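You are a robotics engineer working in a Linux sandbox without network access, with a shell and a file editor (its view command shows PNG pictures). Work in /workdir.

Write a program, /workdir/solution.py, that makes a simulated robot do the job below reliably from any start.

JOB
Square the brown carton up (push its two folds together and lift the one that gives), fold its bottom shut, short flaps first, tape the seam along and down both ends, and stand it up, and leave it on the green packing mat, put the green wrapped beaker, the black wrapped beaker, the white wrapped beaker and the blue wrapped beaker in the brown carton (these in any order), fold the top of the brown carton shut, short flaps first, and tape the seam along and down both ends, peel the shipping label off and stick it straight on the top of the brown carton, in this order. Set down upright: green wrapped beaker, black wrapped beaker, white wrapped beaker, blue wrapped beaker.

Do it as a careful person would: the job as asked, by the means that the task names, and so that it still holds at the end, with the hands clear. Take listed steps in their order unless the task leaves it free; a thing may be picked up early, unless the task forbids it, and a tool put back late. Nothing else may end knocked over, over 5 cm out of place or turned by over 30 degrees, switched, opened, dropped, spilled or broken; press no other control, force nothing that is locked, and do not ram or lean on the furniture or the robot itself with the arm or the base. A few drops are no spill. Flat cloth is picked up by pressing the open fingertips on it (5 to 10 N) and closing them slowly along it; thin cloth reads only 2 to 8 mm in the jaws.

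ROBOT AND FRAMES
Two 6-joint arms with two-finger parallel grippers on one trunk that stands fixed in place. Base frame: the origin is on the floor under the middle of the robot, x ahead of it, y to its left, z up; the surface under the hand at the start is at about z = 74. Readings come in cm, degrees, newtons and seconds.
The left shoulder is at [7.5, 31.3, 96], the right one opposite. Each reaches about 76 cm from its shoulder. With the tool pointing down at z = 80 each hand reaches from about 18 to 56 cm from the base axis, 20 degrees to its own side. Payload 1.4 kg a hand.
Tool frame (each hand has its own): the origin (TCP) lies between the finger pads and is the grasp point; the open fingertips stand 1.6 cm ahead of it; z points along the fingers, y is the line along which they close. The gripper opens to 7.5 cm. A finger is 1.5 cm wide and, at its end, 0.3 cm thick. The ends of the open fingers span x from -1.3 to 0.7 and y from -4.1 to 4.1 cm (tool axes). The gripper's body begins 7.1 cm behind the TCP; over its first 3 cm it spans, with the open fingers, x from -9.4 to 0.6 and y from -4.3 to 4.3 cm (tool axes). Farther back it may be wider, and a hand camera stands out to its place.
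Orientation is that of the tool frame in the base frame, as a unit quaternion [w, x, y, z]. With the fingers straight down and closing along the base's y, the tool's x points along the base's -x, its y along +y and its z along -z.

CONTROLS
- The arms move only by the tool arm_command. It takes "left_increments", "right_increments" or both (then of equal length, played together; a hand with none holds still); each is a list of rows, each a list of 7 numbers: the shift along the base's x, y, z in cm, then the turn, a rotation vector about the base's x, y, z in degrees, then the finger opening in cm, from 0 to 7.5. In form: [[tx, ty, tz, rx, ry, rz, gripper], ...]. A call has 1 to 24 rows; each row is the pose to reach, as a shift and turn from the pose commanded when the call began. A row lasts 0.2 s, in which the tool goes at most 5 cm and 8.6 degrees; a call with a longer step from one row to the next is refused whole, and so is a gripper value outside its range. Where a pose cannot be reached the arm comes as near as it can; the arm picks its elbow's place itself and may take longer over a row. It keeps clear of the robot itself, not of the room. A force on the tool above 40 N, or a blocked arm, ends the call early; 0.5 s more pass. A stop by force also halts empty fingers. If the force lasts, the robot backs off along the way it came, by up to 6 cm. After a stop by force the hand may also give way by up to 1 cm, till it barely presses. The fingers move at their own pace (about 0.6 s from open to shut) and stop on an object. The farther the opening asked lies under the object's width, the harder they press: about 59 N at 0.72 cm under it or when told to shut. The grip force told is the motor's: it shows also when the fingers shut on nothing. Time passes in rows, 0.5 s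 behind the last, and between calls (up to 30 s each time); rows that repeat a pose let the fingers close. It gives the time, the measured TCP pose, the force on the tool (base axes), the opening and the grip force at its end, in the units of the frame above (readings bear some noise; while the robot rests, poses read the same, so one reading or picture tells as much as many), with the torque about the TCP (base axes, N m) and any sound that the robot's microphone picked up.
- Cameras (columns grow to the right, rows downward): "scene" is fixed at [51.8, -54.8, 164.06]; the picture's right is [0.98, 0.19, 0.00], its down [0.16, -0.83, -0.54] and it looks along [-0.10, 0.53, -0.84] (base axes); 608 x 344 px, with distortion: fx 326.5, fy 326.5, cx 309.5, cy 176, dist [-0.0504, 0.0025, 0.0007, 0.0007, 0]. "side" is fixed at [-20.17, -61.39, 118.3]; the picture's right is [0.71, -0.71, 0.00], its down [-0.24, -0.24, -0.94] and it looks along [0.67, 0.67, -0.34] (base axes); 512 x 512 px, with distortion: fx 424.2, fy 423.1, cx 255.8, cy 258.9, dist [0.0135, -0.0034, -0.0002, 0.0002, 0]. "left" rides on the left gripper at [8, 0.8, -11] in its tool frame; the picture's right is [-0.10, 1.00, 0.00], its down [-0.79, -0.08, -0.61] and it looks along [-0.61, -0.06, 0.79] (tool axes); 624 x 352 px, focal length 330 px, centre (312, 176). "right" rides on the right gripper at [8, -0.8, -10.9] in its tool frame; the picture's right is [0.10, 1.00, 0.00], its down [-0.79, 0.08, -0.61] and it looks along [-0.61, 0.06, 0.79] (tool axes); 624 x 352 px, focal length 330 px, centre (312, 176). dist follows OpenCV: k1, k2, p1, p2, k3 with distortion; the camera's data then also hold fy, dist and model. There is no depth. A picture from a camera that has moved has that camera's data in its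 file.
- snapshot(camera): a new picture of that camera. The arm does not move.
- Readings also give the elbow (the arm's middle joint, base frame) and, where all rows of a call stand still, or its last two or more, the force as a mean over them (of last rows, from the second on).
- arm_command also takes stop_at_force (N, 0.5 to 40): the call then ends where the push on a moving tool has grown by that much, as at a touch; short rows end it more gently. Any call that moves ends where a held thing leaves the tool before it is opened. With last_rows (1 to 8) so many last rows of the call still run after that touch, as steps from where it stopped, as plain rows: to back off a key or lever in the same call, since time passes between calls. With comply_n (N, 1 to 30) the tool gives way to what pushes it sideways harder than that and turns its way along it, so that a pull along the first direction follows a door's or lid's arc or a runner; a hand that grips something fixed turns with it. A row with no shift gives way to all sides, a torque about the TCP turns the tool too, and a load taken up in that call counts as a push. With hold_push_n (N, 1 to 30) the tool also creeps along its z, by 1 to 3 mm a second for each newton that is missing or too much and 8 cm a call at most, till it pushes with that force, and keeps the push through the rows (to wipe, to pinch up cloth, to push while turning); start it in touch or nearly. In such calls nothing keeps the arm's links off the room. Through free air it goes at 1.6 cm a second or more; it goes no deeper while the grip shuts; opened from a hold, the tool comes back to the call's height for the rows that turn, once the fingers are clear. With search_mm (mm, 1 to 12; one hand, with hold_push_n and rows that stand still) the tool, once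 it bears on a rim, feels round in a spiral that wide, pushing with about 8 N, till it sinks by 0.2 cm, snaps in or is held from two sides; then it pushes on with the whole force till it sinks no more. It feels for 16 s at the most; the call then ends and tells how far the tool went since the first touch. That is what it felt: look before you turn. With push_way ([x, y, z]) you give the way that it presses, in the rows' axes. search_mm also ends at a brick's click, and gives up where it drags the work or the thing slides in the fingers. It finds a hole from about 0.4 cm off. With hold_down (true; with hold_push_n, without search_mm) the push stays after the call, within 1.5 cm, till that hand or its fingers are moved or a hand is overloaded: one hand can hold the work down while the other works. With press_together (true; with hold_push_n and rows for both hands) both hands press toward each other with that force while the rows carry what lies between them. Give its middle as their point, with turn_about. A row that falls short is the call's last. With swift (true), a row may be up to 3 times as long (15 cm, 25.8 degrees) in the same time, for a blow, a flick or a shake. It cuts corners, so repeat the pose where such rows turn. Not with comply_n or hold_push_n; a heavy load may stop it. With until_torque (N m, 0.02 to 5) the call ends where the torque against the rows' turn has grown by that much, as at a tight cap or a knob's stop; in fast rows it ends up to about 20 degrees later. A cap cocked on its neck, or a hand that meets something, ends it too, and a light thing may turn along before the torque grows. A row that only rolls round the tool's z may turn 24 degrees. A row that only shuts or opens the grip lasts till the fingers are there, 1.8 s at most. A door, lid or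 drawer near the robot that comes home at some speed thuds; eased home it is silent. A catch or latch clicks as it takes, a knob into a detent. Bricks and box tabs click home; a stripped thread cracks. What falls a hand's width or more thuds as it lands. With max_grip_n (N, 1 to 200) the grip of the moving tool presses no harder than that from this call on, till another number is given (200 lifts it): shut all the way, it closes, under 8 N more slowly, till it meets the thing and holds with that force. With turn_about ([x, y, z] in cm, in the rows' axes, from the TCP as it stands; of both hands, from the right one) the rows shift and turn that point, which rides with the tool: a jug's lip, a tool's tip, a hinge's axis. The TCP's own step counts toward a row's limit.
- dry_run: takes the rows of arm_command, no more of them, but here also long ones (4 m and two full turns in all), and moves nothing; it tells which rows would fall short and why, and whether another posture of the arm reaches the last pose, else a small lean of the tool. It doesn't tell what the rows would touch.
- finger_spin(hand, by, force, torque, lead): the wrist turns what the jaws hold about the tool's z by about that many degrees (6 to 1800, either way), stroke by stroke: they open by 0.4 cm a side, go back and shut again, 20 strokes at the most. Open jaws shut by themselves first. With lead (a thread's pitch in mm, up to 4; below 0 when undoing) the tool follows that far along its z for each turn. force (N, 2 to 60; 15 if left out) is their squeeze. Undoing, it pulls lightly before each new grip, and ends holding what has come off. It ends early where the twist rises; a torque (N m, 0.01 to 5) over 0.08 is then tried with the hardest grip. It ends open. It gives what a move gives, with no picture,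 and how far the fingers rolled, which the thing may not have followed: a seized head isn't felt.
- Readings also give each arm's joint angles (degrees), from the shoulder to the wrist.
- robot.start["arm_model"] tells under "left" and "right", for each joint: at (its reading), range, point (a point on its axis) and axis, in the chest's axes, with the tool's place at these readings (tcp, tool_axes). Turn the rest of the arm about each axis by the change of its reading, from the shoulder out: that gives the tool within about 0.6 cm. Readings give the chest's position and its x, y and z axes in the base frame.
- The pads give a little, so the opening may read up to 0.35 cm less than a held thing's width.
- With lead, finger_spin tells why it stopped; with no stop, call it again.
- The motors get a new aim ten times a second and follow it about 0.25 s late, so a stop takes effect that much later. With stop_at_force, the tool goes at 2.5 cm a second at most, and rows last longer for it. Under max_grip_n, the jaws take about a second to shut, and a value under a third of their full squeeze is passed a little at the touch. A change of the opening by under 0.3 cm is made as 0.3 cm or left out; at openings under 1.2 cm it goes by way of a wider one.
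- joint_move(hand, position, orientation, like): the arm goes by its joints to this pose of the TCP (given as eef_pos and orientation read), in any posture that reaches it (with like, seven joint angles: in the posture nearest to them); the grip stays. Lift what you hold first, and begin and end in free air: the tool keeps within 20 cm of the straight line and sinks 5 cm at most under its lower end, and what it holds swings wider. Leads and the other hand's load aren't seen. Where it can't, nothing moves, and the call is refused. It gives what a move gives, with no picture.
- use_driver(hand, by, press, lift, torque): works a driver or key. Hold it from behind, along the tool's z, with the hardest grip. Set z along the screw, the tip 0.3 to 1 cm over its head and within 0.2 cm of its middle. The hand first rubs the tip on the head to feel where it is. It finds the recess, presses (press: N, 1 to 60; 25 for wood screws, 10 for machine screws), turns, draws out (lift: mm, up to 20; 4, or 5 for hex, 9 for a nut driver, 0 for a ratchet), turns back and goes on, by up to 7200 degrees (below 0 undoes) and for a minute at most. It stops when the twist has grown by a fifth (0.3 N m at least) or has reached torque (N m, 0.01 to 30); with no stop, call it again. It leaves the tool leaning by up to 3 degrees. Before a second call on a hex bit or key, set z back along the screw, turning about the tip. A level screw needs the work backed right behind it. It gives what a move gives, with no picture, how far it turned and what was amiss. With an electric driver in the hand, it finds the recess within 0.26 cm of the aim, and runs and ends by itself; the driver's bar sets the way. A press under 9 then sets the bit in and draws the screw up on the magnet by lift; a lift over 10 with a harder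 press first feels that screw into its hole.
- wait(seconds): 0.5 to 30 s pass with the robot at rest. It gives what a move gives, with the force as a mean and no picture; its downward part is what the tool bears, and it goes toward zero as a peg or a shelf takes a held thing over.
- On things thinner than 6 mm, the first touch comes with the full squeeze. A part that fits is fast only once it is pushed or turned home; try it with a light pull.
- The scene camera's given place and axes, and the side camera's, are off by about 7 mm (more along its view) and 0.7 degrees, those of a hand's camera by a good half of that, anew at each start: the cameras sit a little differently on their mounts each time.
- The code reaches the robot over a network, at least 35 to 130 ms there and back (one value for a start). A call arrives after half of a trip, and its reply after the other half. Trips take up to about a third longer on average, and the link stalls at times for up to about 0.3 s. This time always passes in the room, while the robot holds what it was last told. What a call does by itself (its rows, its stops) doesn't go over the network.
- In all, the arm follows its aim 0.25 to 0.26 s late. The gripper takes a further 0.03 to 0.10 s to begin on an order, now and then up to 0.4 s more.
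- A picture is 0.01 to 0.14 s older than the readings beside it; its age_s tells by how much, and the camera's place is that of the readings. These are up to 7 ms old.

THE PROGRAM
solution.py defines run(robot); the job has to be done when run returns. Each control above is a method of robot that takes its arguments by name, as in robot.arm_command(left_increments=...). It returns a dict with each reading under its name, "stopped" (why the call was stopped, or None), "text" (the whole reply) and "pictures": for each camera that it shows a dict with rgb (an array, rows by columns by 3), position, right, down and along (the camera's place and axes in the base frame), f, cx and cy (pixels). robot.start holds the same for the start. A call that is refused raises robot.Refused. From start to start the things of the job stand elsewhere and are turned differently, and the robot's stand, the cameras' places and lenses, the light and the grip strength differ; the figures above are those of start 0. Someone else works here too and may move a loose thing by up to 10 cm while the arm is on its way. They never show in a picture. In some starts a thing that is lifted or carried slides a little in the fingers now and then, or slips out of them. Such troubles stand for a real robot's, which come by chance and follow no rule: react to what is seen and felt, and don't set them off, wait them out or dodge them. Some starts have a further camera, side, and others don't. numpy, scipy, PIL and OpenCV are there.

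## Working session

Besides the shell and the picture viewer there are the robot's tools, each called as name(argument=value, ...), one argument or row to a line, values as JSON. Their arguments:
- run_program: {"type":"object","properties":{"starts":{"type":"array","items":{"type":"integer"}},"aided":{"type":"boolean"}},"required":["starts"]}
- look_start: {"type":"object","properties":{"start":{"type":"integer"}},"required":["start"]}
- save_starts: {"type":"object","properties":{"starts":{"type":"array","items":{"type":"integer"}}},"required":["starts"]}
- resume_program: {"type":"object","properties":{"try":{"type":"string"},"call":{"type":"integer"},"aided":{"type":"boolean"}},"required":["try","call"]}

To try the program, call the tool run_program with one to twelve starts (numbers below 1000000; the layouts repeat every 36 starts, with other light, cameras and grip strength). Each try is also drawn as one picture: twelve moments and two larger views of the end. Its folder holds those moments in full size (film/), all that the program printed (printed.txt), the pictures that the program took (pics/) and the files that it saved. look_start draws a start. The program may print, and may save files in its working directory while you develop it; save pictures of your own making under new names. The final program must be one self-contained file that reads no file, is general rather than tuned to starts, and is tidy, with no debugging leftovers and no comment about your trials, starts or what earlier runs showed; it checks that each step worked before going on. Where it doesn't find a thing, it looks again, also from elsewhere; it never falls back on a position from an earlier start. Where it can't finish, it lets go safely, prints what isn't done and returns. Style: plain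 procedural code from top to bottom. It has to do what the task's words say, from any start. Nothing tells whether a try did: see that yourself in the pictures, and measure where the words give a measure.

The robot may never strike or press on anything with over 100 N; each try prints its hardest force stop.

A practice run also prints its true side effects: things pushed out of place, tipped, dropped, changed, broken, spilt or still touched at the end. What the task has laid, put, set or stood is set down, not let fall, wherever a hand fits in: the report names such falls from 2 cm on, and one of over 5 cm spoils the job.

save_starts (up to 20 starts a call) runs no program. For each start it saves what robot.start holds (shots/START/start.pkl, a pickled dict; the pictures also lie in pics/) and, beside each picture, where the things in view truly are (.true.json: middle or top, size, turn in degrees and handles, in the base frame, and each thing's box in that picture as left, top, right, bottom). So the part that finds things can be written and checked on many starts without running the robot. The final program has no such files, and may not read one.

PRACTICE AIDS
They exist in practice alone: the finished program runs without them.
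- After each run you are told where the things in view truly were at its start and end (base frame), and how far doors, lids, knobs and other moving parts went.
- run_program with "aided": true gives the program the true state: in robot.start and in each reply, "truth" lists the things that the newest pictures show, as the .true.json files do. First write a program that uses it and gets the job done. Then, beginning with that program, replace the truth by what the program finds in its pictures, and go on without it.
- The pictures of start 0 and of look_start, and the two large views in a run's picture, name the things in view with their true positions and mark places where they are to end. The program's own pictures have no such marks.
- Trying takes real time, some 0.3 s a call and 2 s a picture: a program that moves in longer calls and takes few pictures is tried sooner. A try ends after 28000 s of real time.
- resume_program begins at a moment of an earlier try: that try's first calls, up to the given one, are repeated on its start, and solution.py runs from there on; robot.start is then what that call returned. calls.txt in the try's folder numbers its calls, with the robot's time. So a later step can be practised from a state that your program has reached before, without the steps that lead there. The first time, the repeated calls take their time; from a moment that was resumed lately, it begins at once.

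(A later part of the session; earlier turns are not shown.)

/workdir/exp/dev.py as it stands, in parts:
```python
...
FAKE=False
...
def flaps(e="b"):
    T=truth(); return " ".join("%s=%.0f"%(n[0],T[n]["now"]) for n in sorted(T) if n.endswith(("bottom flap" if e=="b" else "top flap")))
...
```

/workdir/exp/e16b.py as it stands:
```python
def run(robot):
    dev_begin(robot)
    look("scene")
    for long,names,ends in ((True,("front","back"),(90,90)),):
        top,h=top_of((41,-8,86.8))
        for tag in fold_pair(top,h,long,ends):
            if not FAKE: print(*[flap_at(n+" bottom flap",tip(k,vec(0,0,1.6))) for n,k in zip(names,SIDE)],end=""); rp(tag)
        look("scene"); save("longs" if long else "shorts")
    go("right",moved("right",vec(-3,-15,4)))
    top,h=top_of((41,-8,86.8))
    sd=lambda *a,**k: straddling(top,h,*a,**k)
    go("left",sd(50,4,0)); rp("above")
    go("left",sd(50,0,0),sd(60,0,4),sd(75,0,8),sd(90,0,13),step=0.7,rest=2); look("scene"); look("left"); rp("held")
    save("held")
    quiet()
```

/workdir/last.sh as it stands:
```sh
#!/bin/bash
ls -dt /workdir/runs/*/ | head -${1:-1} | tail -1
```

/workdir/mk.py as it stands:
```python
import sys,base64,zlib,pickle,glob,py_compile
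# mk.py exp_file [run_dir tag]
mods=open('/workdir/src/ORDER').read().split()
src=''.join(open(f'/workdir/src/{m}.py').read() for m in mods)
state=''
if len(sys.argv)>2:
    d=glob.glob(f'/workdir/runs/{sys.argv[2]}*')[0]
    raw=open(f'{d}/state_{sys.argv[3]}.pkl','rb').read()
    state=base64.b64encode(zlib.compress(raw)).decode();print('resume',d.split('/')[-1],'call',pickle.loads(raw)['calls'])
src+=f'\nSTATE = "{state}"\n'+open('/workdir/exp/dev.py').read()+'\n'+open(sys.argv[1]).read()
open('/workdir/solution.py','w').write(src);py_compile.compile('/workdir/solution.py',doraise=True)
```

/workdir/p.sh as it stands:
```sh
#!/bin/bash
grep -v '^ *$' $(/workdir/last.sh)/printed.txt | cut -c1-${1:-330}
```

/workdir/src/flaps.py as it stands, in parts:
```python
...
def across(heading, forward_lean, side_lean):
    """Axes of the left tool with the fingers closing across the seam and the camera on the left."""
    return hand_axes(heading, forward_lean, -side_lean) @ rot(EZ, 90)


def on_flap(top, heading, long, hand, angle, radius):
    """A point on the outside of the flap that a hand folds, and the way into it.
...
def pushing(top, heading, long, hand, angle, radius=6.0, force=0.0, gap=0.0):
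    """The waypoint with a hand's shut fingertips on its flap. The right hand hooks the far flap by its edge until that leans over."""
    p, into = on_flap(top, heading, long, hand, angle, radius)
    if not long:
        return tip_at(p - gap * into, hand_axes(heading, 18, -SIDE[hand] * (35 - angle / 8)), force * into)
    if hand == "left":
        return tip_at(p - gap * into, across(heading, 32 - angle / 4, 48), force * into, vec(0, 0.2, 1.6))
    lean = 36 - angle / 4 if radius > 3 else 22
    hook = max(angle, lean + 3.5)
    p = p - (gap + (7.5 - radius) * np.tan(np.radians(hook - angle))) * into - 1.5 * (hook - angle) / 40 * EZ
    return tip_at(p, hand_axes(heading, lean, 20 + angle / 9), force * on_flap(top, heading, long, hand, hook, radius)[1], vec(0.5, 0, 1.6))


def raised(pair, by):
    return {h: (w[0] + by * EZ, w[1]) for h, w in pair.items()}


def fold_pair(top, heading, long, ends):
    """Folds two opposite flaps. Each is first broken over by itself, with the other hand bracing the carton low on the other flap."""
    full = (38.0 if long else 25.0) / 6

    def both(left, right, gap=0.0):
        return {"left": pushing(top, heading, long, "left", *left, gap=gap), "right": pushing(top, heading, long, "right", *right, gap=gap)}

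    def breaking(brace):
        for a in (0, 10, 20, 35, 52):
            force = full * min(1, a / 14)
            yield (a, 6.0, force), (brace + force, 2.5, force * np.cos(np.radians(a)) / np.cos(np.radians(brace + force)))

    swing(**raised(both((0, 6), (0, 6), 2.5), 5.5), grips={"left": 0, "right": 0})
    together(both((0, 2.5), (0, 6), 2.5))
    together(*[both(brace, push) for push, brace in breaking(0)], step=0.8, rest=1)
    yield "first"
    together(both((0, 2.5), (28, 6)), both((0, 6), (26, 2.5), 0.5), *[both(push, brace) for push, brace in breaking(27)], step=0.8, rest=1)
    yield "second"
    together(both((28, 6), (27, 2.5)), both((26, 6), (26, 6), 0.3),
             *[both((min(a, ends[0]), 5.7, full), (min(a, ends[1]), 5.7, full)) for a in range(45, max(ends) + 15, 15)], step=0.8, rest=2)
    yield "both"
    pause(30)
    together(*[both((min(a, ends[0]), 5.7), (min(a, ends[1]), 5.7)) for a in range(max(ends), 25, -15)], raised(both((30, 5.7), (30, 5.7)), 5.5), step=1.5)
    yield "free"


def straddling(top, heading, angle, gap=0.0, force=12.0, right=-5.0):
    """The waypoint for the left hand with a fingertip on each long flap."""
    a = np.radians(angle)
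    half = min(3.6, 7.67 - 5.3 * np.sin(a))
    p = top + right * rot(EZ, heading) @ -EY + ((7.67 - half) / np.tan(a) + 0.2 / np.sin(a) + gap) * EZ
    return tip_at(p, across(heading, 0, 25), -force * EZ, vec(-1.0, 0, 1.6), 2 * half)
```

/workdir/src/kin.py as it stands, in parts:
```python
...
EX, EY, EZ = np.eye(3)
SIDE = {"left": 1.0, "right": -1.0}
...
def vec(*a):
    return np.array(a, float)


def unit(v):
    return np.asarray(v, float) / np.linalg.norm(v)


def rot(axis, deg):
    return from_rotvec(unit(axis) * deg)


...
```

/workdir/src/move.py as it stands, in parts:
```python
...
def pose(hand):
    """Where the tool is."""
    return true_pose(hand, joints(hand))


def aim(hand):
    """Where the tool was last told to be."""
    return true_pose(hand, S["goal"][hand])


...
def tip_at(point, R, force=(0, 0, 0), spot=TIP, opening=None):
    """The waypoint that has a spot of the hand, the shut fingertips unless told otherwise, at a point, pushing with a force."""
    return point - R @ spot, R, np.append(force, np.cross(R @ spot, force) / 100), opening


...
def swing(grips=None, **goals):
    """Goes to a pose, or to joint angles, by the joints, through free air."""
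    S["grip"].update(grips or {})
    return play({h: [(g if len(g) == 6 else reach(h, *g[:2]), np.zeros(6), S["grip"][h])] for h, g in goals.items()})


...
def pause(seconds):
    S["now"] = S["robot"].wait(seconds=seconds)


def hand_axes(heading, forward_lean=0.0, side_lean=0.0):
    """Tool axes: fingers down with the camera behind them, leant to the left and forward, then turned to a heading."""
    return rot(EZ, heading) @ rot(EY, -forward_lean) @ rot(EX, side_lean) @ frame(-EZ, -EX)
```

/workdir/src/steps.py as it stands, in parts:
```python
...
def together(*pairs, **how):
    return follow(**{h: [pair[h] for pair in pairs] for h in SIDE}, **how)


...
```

resume_program(
  try="045_start1",
  call=94,
  aided=true,
)

```text
start 1: the program ran to its end; ended at 302 s after 14 calls; force stops 0; side effects: carton front bottom is still touched; picture: runs/049_start1/film.png
truly, at the start (base frame, cm): brown carton middle [45.6, -1.2, 74.4], turned -87.0 degrees; green packing mat top [42.5, -5.0, 74.2], turned -90.0 degrees; green wrapped beaker middle [39.5, 22.9, 77.6], turned 113.0 degrees; brown carton inside top [41.1, -1.4, 82.0], turned -87.0 degrees; black wrapped beaker middle [30.7, 34.4, 77.6], turned -84.0 degrees; white wrapped beaker middle [49.7, 40.9, 77.6], turned -169.0 degrees; blue wrapped beaker middle [38.9, 33.4, 77.6], turned 131.0 degrees; shipping label middle [60.2, 26.6, 81.5], turned -99.0 degrees; brown carton left bottom flap middle [37.0, 2.0, 75.0], turned to 0.0 degrees (shut 90.0, open 0.0); brown carton front bottom flap middle [36.7, -1.6, 74.4], turned to 0.0 degrees (shut 90.0, open 0.0); brown carton left wall middle [45.4, 2.3, 75.0], turned to 2.0 degrees (shut 90.0, open 0.0); brown carton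 back bottom flap middle [37.4, -16.5, 75.3], turned to 0.0 degrees (shut 90.0, open 0.0); brown carton back wall middle [46.3, -16.1, 75.3], turned to 178.0 degrees (shut 90.0, open 0.0); brown carton left top flap middle [53.9, 2.7, 75.0], turned to 0.0 degrees (shut 90.0, open 0.0); brown carton front top flap middle [54.5, -0.8, 74.4], turned to 0.0 degrees (shut 90.0, open 0.0); brown carton right wall middle [46.5, -19.7, 74.6], turned to 2.0 degrees (shut 90.0, open 0.0)
truly, at the end (base frame, cm): brown carton middle [32.3, -9.8, 86.7], turned -78.0 degrees; green wrapped beaker middle [39.5, 22.9, 77.6], turned 113.0 degrees; brown carton inside top [39.8, -8.2, 91.2], turned -78.0 degrees; black wrapped beaker middle [30.7, 34.4, 77.6], turned -84.0 degrees; white wrapped beaker middle [49.7, 40.9, 77.6], turned -169.0 degrees; blue wrapped beaker middle [38.9, 33.4, 77.6], turned 131.0 degrees; shipping label middle [60.2, 26.6, 81.5], turned -99.0 degrees; brown carton left bottom flap middle [38.2, -1.3, 91.5], turned to 90.0 degrees (shut 90.0, open 0.0); brown carton front bottom flap middle [36.0, -9.0, 91.8], turned to 90.3 degrees (shut 90.0, open 0.0); brown carton left wall middle [37.6, 2.5, 86.8], turned to 87.6 degrees (shut 90.0, open 0.0); brown carton back bottom flap middle [46.7, -7.4, 95.6], turned to 11.8 degrees (shut 90.0, open 0.0); brown carton back wall middle [47.5, -7.2, 86.8], turned to 92.4 degrees (shut 90.0, open 0.0); brown carton right bottom flap middle [41.6, -15.7, 91.5], turned to 90.1 degrees (shut 90.0, open 0.0); brown carton left top flap middle [37.7, 2.5, 78.3], turned to -0.0 degrees (shut 90.0, open 0.0); brown carton front top flap middle [33.1, -9.6, 77.9], turned to 10.9 degrees (shut 90.0, open 0.0); brown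 carton back top flap middle [47.6, -7.2, 78.0], turned to -0.6 degrees (shut 90.0, open 0.0)
truly, parts that move: brown carton left bottom flap turns from 90 (shut) to 0 (open) degrees: 0 at the start, 0 to 90 on the way, 90 at the end; brown carton front bottom flap turns from 90 (shut) to 0 (open) degrees: 0 at the start, -1.4 to 90.3 on the way, 90.3 at the end; brown carton left wall turns from 90 (shut) to 0 (open) degrees: 2 at the start, 2 to 90.1 on the way, 87.6 at the end; brown carton back bottom flap turns from 90 (shut) to 0 (open) degrees: 0 at the start, -1.5 to 26.4 on the way, 11.8 at the end; brown carton back wall turns from 90 (shut) to 0 (open) degrees: 178 at the start, 89.9 to 178 on the way, 92.4 at the end; brown carton left top flap turns from 90 (shut) to 0 (open) degrees: 0 at the start, 0 to 0 on the way, -0 at the end; brown carton front top flap turns from 90 (shut) to 0 (open) degrees: 0 at the start, 0 to 18.6 on the way, 10.9 at the end; brown carton right wall turns from 90 (shut) to 0 (open) degrees: 2 at the start, 2 to 90.1 on the way, 88.3 at the end
```

```bash
cd /workdir && ./p.sh
```

```text
r2.1 o-0.3 r3.5 o0.5  first c [41.1 -8.0 87.2] h13 tilt3 th89 b=26 f=3 l=88 r=85 | legs b=1 f=5 | l e[-0.5 0.1 -0.3] F[-5.8 0.0 1.7] r e[2.0 0.2 -0.0] F[6.2 3.7 4.1]
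r5.2 o0.1 r3.0 o0.8  second c [42.1 -7.6 86.8] h13 tilt0 th90 b=25 f=42 l=88 r=86 | legs b=5 f=0 | l e[-0.4 -0.1 0.1] F[-5.7 0.1 5.2] r e[0.8 0.1 0.6] F[6.3 1.8 3.0]
r7.8 o0.6 r0.6 o0.7  both c [39.5 -8.5 86.6] h13 tilt1 th88 b=21 f=90 l=90 r=90 | legs b=-2 f=19 | l e[-0.1 -0.0 0.2] F[0.0 0.6 7.9] r e[3.2 0.3 0.4] F[3.5 0.6 4.7]
r10.0 o5.1 r10.6 o1.9  free c [39.8 -8.5 86.8] h12 tilt0 th88 b=12 f=50 l=88 r=86 | legs b=-1 f=8 | l e[-0.0 -0.0 -0.2] F[0.2 0.6 -1.1] r e[-0.2 0.1 -0.0] F[-1.3 -1.0 -0.6]
SAVED longs call 103
  above c [39.8 -8.6 86.8] h12 tilt0 th88 b=12 f=50 l=88 r=86 | legs f=8 l=-0 | l e[-0.0 -0.1 0.2] F[-1.8 -0.1 -1.5] r e[0.1 0.0 0.0] F[0.4 0.2 -1.0]
  held c [39.9 -8.5 86.8] h12 tilt0 th88 b=12 f=90 l=90 r=90 | legs b=-1 f=11 l=-0 | l e[-0.6 0.3 0.4] F[-0.2 -0.5 19.0] r e[0.0 0.0 0.1] F[1.1 -0.6 -0.4]
SAVED held call 108
```

```bash
cd /workdir && python3 - <<'E'
s=open('src/flaps.py').read()
a=s.index('    if hand == "left":\n        return tip_at(p - gap');b=s.index("def straddling")
s=s[:a]+'''    if hand == "left":
        return tip_at(p - gap * into, across(heading, 32 - angle / 4, 48), force * into, vec(0.5, 0.2, 1.6))
    lean = np.interp(angle, (0, 35, 52, 90), (36, 30, 23, 14)) if radius > 3 else 22
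    hook = max(angle, lean + 3.5)
    p = p - (gap + (7.5 - radius) * np.tan(np.radians(hook - angle))) * into + (hook > angle) * (0.7 * rot(EZ, heading) @ EY - 0.5 * EZ)
    return tip_at(p, hand_axes(heading, lean, 20 + angle / 9), force * on_flap(top, heading, long, hand, hook, radius)[1], vec(0.5, 0, 1.6))


def raised(pair, by):
    return {h: (w[0] + by * EZ, w[1]) for h, w in pair.items()}


def break_crease(top, heading, long, hand, other_angle):
    """Folds one flap past the stiffest part of its crease, while the other hand braces the carton low on the opposite flap."""
    other = "left" if hand == "right" else "right"

    def both(angle, force):
        leaning = other_angle + force
        return {hand: pushing(top, heading, long, hand, angle, 6.0, force),
                other: pushing(top, heading, long, other, leaning, 2.5, force * np.cos(np.radians(angle)) / np.cos(np.radians(leaning)))}

    force = 7.0 if long else 4.5
    together(both(0, 0), both(10, 0.7 * force), step=0.8)
    for angle, share in ((22, 1.0), (37, 0.95), (54, 0.85)):
        force *= share
        for _ in range(5):
            together(both(angle, force), step=0.8)
            short = sum((aim(h)[0] - pose(h)[0]) @ on_flap(top, heading, long, h, angle, 6)[1] for h in SIDE)
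            yield "a%d f%.1f s%.1f" % (angle, force, short)
            if short < 0.8:
                break
            force += min(short, 1.5)


def fold_pair(top, heading, long, ends):
    """Folds two opposite flaps: each is first broken over by itself, then both go down together."""
    full = 6.0 if long else 4.0

    def both(left, right, gap=0.0):
        return {"left": pushing(top, heading, long, "left", *left, gap=gap), "right": pushing(top, heading, long, "right", *right, gap=gap)}

    swing(**raised(both((0, 6), (0, 6), 2.5), 5.5), grips={"left": 0, "right": 0})
    together(both((0, 2.5), (0, 6), 2.5))
    yield from break_crease(top, heading, long, "right", 0)
    together(both((0, 2.5), (28, 6)), both((0, 6), (26, 2.5), 0.5), step=1.2)
    yield from break_crease(top, heading, long, "left", 27)
    together(both((28, 6), (27, 2.5)), both((26, 6), (26, 6), 0.3),
             *[both((min(a, ends[0]), 5.7, full), (min(a, ends[1]), 5.7, full)) for a in range(45, max(ends) + 15, 15)], step=1)
    yield "both"
    pause(30)
    together(*[both((min(a, ends[0]), 5.7), (min(a, ends[1]), 5.7)) for a in range(max(ends), 25, -15)], raised(both((30, 5.7), (30, 5.7)), 5.5), step=1.5)
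    yield "free"


'''+s[b:]
open('src/flaps.py','w').write(s)
E
python3 mk.py exp/e16b.py 045 shorts && python3 fake.py | tail
```

```text
resume 045_start1 call 94
fake ok
```

resume_program(
  try="045_start1",
  call=94,
  aided=true,
)

```text
start 1: the program ran to its end; ended at 308 s after 21 calls; force stops 0; side effects: carton front bottom is still touched; picture: runs/050_start1/film.png
truly, at the start (base frame, cm): brown carton middle [45.6, -1.2, 74.4], turned -87.0 degrees; green packing mat top [42.5, -5.0, 74.2], turned -90.0 degrees; green wrapped beaker middle [39.5, 22.9, 77.6], turned 113.0 degrees; brown carton inside top [41.1, -1.4, 82.0], turned -87.0 degrees; black wrapped beaker middle [30.7, 34.4, 77.6], turned -84.0 degrees; white wrapped beaker middle [49.7, 40.9, 77.6], turned -169.0 degrees; blue wrapped beaker middle [38.9, 33.4, 77.6], turned 131.0 degrees; shipping label middle [60.2, 26.6, 81.5], turned -99.0 degrees; brown carton left bottom flap middle [37.0, 2.0, 75.0], turned to 0.0 degrees (shut 90.0, open 0.0); brown carton front bottom flap middle [36.7, -1.6, 74.4], turned to 0.0 degrees (shut 90.0, open 0.0); brown carton left wall middle [45.4, 2.3, 75.0], turned to 2.0 degrees (shut 90.0, open 0.0); brown carton back bottom flap middle [37.4, -16.5, 75.3], turned to 0.0 degrees (shut 90.0, open 0.0); brown carton back wall middle [46.3, -16.1, 75.3], turned to 178.0 degrees (shut 90.0, open 0.0); brown carton left top flap middle [53.9, 2.7, 75.0], turned to 0.0 degrees (shut 90.0, open 0.0); brown carton front top flap middle [54.5, -0.8, 74.4], turned to 0.0 degrees (shut 90.0, open 0.0); brown carton right wall middle [46.5, -19.7, 74.6], turned to 2.0 degrees (shut 90.0, open 0.0)
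truly, at the end (base frame, cm): brown carton middle [31.8, -9.8, 86.8], turned -77.0 degrees; green wrapped beaker middle [39.5, 22.9, 77.6], turned 113.0 degrees; brown carton inside top [39.3, -8.1, 91.3], turned -77.0 degrees; black wrapped beaker middle [30.7, 34.4, 77.6], turned -84.0 degrees; white wrapped beaker middle [49.7, 40.9, 77.6], turned -169.0 degrees; blue wrapped beaker middle [38.9, 33.4, 77.6], turned 131.0 degrees; shipping label middle [60.2, 26.6, 81.5], turned -99.0 degrees; brown carton left bottom flap middle [37.6, -1.0, 91.5], turned to 90.2 degrees (shut 90.0, open 0.0); brown carton front bottom flap middle [35.5, -9.0, 91.8], turned to 90.3 degrees (shut 90.0, open 0.0); brown carton left wall middle [36.8, 2.7, 86.8], turned to 89.5 degrees (shut 90.0, open 0.0); brown carton back bottom flap middle [45.8, -6.8, 95.6], turned to 14.9 degrees (shut 90.0, open 0.0); brown carton back wall middle [46.8, -6.5, 86.8], turned to 90.5 degrees (shut 90.0, open 0.0); brown carton right bottom flap middle [40.9, -15.4, 91.5], turned to 90.2 degrees (shut 90.0, open 0.0); brown carton left top flap middle [36.9, 2.7, 78.3], turned to 0.1 degrees (shut 90.0, open 0.0); brown carton front top flap middle [32.4, -9.7, 77.9], turned to 8.2 degrees (shut 90.0, open 0.0); brown carton back top flap middle [46.7, -6.5, 78.0], turned to 1.8 degrees (shut 90.0, open 0.0)
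truly, parts that move: brown carton left bottom flap turns from 90 (shut) to 0 (open) degrees: 0 at the start, 0 to 90.2 on the way, 90.2 at the end; brown carton front bottom flap turns from 90 (shut) to 0 (open) degrees: 0 at the start, -1.4 to 90.3 on the way, 90.3 at the end; brown carton left wall turns from 90 (shut) to 0 (open) degrees: 2 at the start, 2 to 90.8 on the way, 89.5 at the end; brown carton back bottom flap turns from 90 (shut) to 0 (open) degrees: 0 at the start, -1.5 to 37.3 on the way, 14.9 at the end; brown carton back wall turns from 90 (shut) to 0 (open) degrees: 178 at the start, 89.2 to 178 on the way, 90.5 at the end; brown carton left top flap turns from 90 (shut) to 0 (open) degrees: 0 at the start, 0 to 0.1 on the way, 0.1 at the end; brown carton front top flap turns from 90 (shut) to 0 (open) degrees: 0 at the start, 0 to 8.2 on the way, 8.2 at the end; brown carton right wall turns from 90 (shut) to 0 (open) degrees: 2 at the start, 2 to 90.8 on the way, 90.7 at the end
```

```bash
cd /workdir && ./p.sh
```

```text
r2.5 o-0.3 r4.4 o0.6  a22 f7.0 s-1.6 c [41.4 -7.6 86.9] h17 tilt0 th89 b=31 f=4 l=88 r=86 | legs b=1 f=1 | l e[0.4 0.6 -0.3] F[-6.4 0.5 0.3] r e[-0.5 -0.2 -1.4] F[7.2 3.2 2.5]
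r2.5 o-0.2 r5.2 o0.4  a37 f6.6 s-0.6 c [41.2 -7.8 86.8] h15 tilt0 th89 b=35 f=4 l=88 r=86 | legs b=1 f=4 | l e[0.1 0.4 -0.2] F[-3.5 -1.7 0.0] r e[0.1 -0.1 -0.6] F[5.8 2.2 3.3]
r2.5 o-0.2 r4.8 o0.7  a54 f5.7 s0.7 c [41.2 -7.9 86.8] h15 tilt0 th90 b=37 f=4 l=88 r=86 | legs b=1 f=5 | l e[0.1 0.3 -0.2] F[-2.0 -1.8 1.1] r e[1.4 -0.0 0.2] F[4.1 1.7 4.0]
r6.2 o-0.2 r1.5 o0.6  a22 f7.0 s-0.4 c [40.9 -7.6 86.8] h17 tilt0 th90 b=26 f=21 l=88 r=85 | legs b=1 f=1 | l e[0.0 0.3 -0.2] F[-7.1 -0.3 0.5] r e[0.1 -0.0 -0.8] F[4.8 1.9 1.6]
r6.2 o0.0 r1.4 o0.6  a37 f6.6 s-0.4 c [40.9 -7.5 86.8] h17 tilt0 th90 b=26 f=36 l=88 r=85 | legs b=1 f=1 | l e[-0.2 0.2 -0.2] F[-6.6 -0.6 3.0] r e[0.2 -0.1 -0.8] F[5.0 0.7 1.2]
r5.9 o0.3 r1.9 o0.9  a54 f5.7 s0.2 c [41.0 -7.5 86.8] h17 tilt0 th90 b=24 f=50 l=88 r=87 | legs b=2 f=1 | l e[-0.6 -0.1 -0.0] F[-4.9 -1.5 5.1] r e[0.2 -0.0 -0.3] F[2.6 2.3 -0.3]
r8.8 o-5.9 r-2.0 o0.9  both c [36.6 -8.8 87.1] h13 tilt5 th91 b=15 f=65 l=90 r=88 | legs b=-1 l=0 | l e[-0.6 1.2 -1.6] F[-0.6 1.2 4.1] r e[1.2 -0.3 -1.0] F[-0.5 0.2 1.5]
r11.5 o1.3 r9.5 o2.7  free c [39.0 -8.3 86.8] h13 tilt0 th91 b=15 f=34 l=88 r=86 | legs b=-1 f=6 | l e[0.1 0.0 -0.4] F[-1.2 0.6 -0.8] r e[-0.2 0.1 -0.5] F[-1.2 -0.7 -1.6]
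SAVED longs call 110
  above c [38.9 -8.3 86.8] h13 tilt0 th91 b=15 f=34 l=88 r=86 | legs f=6 l=0 | l e[-0.0 -0.1 0.2] F[0.3 0.6 -0.8] r e[-0.0 0.2 -0.2] F[0.4 0.5 -1.1]
  held c [39.3 -8.2 86.8] h13 tilt0 th90 b=15 f=90 l=90 r=90 | legs b=2 f=8 l=0 | l e[-0.6 0.3 0.4] F[-0.2 -0.1 17.5] r e[-0.0 0.2 -0.2] F[-0.1 0.5 -0.5]
SAVED held call 115
```

```bash
cd /workdir && python3 - <<'E'
s=open('src/flaps.py').read()
a=s.index('    force = 7.0 if long else 4.5');b=s.index("def fold_pair")
s=s[:a]+'''    def reached(angle):
        hinge, inward = on_flap(top, heading, long, hand, 0, 0)
        slip = [pose(h)[0] - aim(h)[0] for h in (hand, other)]
        arm = on_flap(top, heading, long, hand, angle, 6.0)[0] - hinge + slip[0] - (slip[1] @ inward) * inward
        return np.degrees(np.arctan2(arm @ inward, arm[2]))

    force = 7.0 if long else 4.5
    together(both(0, 0), both(10, 0.7 * force), step=0.8)
    for angle in (22, 38, 55):
        for _ in range(5):
            together(both(angle, force), step=0.8)
            yield "a%d f%.1f s%.1f" % (angle, force, reached(angle))
            if reached(angle) > angle - 6:
                break
            force += 1.0


'''+s[b:]
s=s.replace("(0.7 * rot(EZ, heading) @ EY - 0.5 * EZ)","0.9 * rot(EZ, heading) @ EY + 0.4 * EZ").replace("    full = 6.0 if long else 4.0","    full = 6.5 if long else 4.0")
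open('src/flaps.py','w').write(s)
E
python3 mk.py exp/e16b.py 045 shorts && python3 fake.py | tail
```

```text
resume 045_start1 call 94
fake ok
```

resume_program(
  try="045_start1",
  call=94,
  aided=true,
)

```text
start 1: the program ran to its end; ended at 310 s after 21 calls; force stops 0; side effects: carton left bottom is still touched; carton right bottom is still touched; picture: runs/051_start1/film.png
truly, at the start (base frame, cm): brown carton middle [45.6, -1.2, 74.4], turned -87.0 degrees; green packing mat top [42.5, -5.0, 74.2], turned -90.0 degrees; green wrapped beaker middle [39.5, 22.9, 77.6], turned 113.0 degrees; brown carton inside top [41.1, -1.4, 82.0], turned -87.0 degrees; black wrapped beaker middle [30.7, 34.4, 77.6], turned -84.0 degrees; white wrapped beaker middle [49.7, 40.9, 77.6], turned -169.0 degrees; blue wrapped beaker middle [38.9, 33.4, 77.6], turned 131.0 degrees; shipping label middle [60.2, 26.6, 81.5], turned -99.0 degrees; brown carton left bottom flap middle [37.0, 2.0, 75.0], turned to 0.0 degrees (shut 90.0, open 0.0); brown carton front bottom flap middle [36.7, -1.6, 74.4], turned to 0.0 degrees (shut 90.0, open 0.0); brown carton left wall middle [45.4, 2.3, 75.0], turned to 2.0 degrees (shut 90.0, open 0.0); brown carton back bottom flap middle [37.4, -16.5, 75.3], turned to 0.0 degrees (shut 90.0, open 0.0); brown carton back wall middle [46.3, -16.1, 75.3], turned to 178.0 degrees (shut 90.0, open 0.0); brown carton left top flap middle [53.9, 2.7, 75.0], turned to 0.0 degrees (shut 90.0, open 0.0); brown carton front top flap middle [54.5, -0.8, 74.4], turned to 0.0 degrees (shut 90.0, open 0.0); brown carton right wall middle [46.5, -19.7, 74.6], turned to 2.0 degrees (shut 90.0, open 0.0)
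truly, at the end (base frame, cm): brown carton middle [39.8, -3.2, 89.2], turned -87.0 degrees; green wrapped beaker middle [39.5, 22.9, 77.6], turned 113.0 degrees; brown carton inside top [47.3, -1.6, 93.6], turned -87.0 degrees; black wrapped beaker middle [30.7, 34.4, 77.6], turned -84.0 degrees; white wrapped beaker middle [49.7, 40.9, 77.6], turned -169.0 degrees; blue wrapped beaker middle [38.9, 33.4, 77.6], turned 131.0 degrees; shipping label middle [60.2, 26.6, 81.5], turned -99.0 degrees; brown carton left bottom flap middle [47.1, 6.1, 88.9], turned to 135.5 degrees (shut 90.0, open 0.0); brown carton left wall middle [47.0, 8.2, 86.3], turned to 91.8 degrees (shut 90.0, open 0.0); brown carton back wall middle [55.1, -2.0, 89.2], turned to 88.2 degrees (shut 90.0, open 0.0); brown carton left top flap middle [47.1, 6.0, 78.1], turned to -0.0 degrees (shut 90.0, open 0.0); brown carton front bottom flap middle [39.7, -0.8, 97.8], turned to 1.5 degrees (shut 90.0, open 0.0); brown carton front top flap middle [39.9, -5.5, 80.6], turned to -0.3 degrees (shut 90.0, open 0.0); brown carton back bottom flap middle [53.7, 0.2, 97.6], turned to 18.0 degrees (shut 90.0, open 0.0); brown carton right bottom flap middle [47.5, -8.4, 96.0], turned to 85.0 degrees (shut 90.0, open 0.0); brown carton back top flap middle [55.2, -4.3, 80.7], turned to 0.6 degrees (shut 90.0, open 0.0)
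truly, parts that move: brown carton left bottom flap turns from 90 (shut) to 0 (open) degrees: 0 at the start, 0 to 135.5 on the way, 135.5 at the end; brown carton front bottom flap turns from 90 (shut) to 0 (open) degrees: 0 at the start, -1.4 to 7 on the way, 1.5 at the end; brown carton left wall turns from 90 (shut) to 0 (open) degrees: 2 at the start, 2 to 92.1 on the way, 91.8 at the end; brown carton back bottom flap turns from 90 (shut) to 0 (open) degrees: 0 at the start, -1.5 to 48.3 on the way, 18 at the end; brown carton back wall turns from 90 (shut) to 0 (open) degrees: 178 at the start, 87.9 to 178 on the way, 88.2 at the end; brown carton left top flap turns from 90 (shut) to 0 (open) degrees: 0 at the start, 0 to 0 on the way, -0 at the end; brown carton front top flap turns from 90 (shut) to 0 (open) degrees: 0 at the start, -5.5 to 1.4 on the way, -0.3 at the end; brown carton right wall turns from 90 (shut) to 0 (open) degrees: 2 at the start, 2 to 92.1 on the way, 92.1 at the end
```

```bash
cd /workdir && ./p.sh
```

```text
r2.4 o-0.3 r5.5 o0.6  a22 f7.0 s41.2 c [41.6 -7.4 86.9] h18 tilt0 th89 b=31 f=3 l=88 r=86 | legs b=1 f=1 | l e[0.5 0.8 -0.3] F[-6.3 0.4 -0.1] r e[-0.7 -0.1 -1.4] F[7.3 3.5 1.1]
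r2.4 o-0.2 r6.4 o0.4  a38 f7.0 s54.1 c [41.7 -7.5 86.8] h17 tilt0 th89 b=48 f=3 l=88 r=87 | legs b=1 f=1 | l e[0.5 0.7 -0.3] F[-3.1 -0.6 0.8] r e[-1.0 -0.4 -0.8] F[3.5 1.0 3.7]
r2.1 o-0.0 r4.5 o-8.0  a55 f7.0 s83.7 c [42.4 -7.1 87.2] h17 tilt2 th89 b=22 f=2 l=88 r=85 | legs b=3 f=1 | l e[1.3 1.1 -0.0] F[-1.5 -0.1 0.1] r e[-2.9 -1.4 -2.5] F[-1.4 -0.9 -0.5]
r2.8 o0.0 r2.0 o-9.8  a22 f7.0 s63.2 c [44.4 -6.5 88.0] h17 tilt11 th89 b=20 f=1 l=88 r=84 | legs f=1 r=-0 | l e[2.3 2.3 -0.5] F[-1.5 1.4 -0.5] r e[-4.6 -1.6 -2.8] F[0.1 0.6 -0.2]
r0.6 o-0.1 r1.9 o-9.8  a38 f7.0 s71.3 c [45.2 -6.3 88.2] h17 tilt13 th89 b=20 f=1 l=88 r=84 | legs b=5 f=1 | l e[1.5 2.4 -1.5] F[-1.8 0.3 1.7] r e[-3.8 -1.3 -2.5] F[0.4 -0.6 -0.1]
r0.6 o-0.1 r2.9 o-7.8  a55 f7.0 s74.8 c [45.2 -6.5 87.6] h17 tilt9 th91 b=20 f=1 l=88 r=84 | legs b=12 f=1 | l e[-0.0 1.5 -1.4] F[-3.5 0.3 3.1] r e[-2.6 -0.9 -1.9] F[1.5 0.9 0.2]
r0.5 o0.0 r2.1 o-11.2  both c [47.1 -5.7 86.8] h4 tilt0 th92 b=18 f=7 l=88 r=84 | legs f=-5 r=-0 | l e[0.0 1.8 0.0] F[-5.4 4.8 11.7] r e[-0.1 -0.9 -2.3] F[-2.8 -1.2 1.0]
r10.3 o3.9 r13.7 o-5.1  free c [47.8 -6.3 86.8] h2 tilt0 th92 b=18 f=2 l=88 r=84 | legs f=-2 l=-0 | l e[0.1 0.0 -0.4] F[0.3 0.4 -0.5] r e[-0.2 0.1 0.1] F[-2.1 -1.6 -1.7]
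SAVED longs call 110
  above c [47.8 -6.3 86.8] h2 tilt0 th92 b=18 f=2 l=88 r=84 | legs f=-2 l=-0 | l e[0.1 -0.1 0.2] F[-3.4 1.5 -1.0] r e[-0.0 0.2 -0.2] F[-0.7 -0.5 -0.6]
  held c [47.4 -2.6 89.2] h2 tilt15 th92 b=18 f=2 l=136 r=85 | legs b=1 f=-0 l=-0 | l e[-2.0 2.3 -4.8] F[0.4 -1.2 2.1] r e[-0.0 0.2 -0.2] F[0.2 -0.9 -1.1]
SAVED held call 115
```

```bash
cd /workdir && python3 - <<'E'
s=open('src/flaps.py').read()
a=s.index('def break_crease');b=s.index("def fold_pair")
s=s[:a]+'''def break_crease(top, heading, long, hand, other_angle):
    """Folds one flap past the stiffest part of its crease, while the other hand braces the carton low on the opposite flap.

    The arms are softer than the crease, so it goes in short steps, each with the force that the last one showed to be needed."""
    other = "left" if hand == "right" else "right"
    inward = on_flap(top, heading, long, hand, 0, 0)[1]

    def both(angle, force):
        leaning = other_angle + force
        return {hand: pushing(top, heading, long, hand, angle, 5.6, force),
                other: pushing(top, heading, long, other, leaning, 2.5, force * np.cos(np.radians(angle)) / np.cos(np.radians(leaning)))}

    angle, force = 14.0, 6.0 if long else 3.8
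    together(both(0, 0), both(7, force / 2), step=0.8)
    for _ in range(12):
        pair = both(angle, force)
        together(pair, step=0.8)
        slip = pose(hand)[0] - aim(hand)[0] - ((pose(other)[0] - aim(other)[0]) @ inward + 0.09 * force) * inward
        ahead = np.degrees(slip @ unit(pair[hand][2][:3]) / 6)
        yield "a%d f%.1f s%.1f" % (angle, force, angle + ahead)
        if angle + ahead > 49 or FAKE:
            return
        force = np.clip(force - 0.09 * ahead + (0.4 if angle < 20 else -0.3), 2.5, 12)
        angle = np.clip(angle + ahead + 11, 14, 56)


'''+s[b:]
s=s.replace("0.9 * rot(EZ, heading) @ EY + 0.4 * EZ","0.9 * rot(EZ, heading) @ EY")
open('src/flaps.py','w').write(s)
E
grep -n "hook > angle" src/flaps.py; python3 mk.py exp/e16b.py 045 shorts && python3 fake.py | tail
```

```text
40:    p = p - (gap + (7.5 - radius) * np.tan(np.radians(hook - angle))) * into + (hook > angle) * 0.9 * rot(EZ, heading) @ EY
resume 045_start1 call 94
fake ok
```

```bash
cd /workdir && wc -l src/*.py exp/*.py
```

```text
  173 src/calib.py
    8 src/const.py
   99 src/flaps.py
   89 src/kin.py
  209 src/move.py
   93 src/see.py
  110 src/steps.py
  117 exp/base0.py
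  107 exp/dev.py
   14 exp/e1.py
   21 exp/e10.py
   32 exp/e11.py
   18 exp/e12.py
   11 exp/e13.py
   19 exp/e14.py
   29 exp/e15.py
   15 exp/e16.py
   15 exp/e16b.py
   21 exp/e17.py
   27 exp/e2.py
   27 exp/e3.py
   42 exp/e4.py
   42 exp/e5.py
   18 exp/e6.py
   23 exp/e7.py
   44 exp/e8.py
   14 exp/e9.py
 1437 total
```

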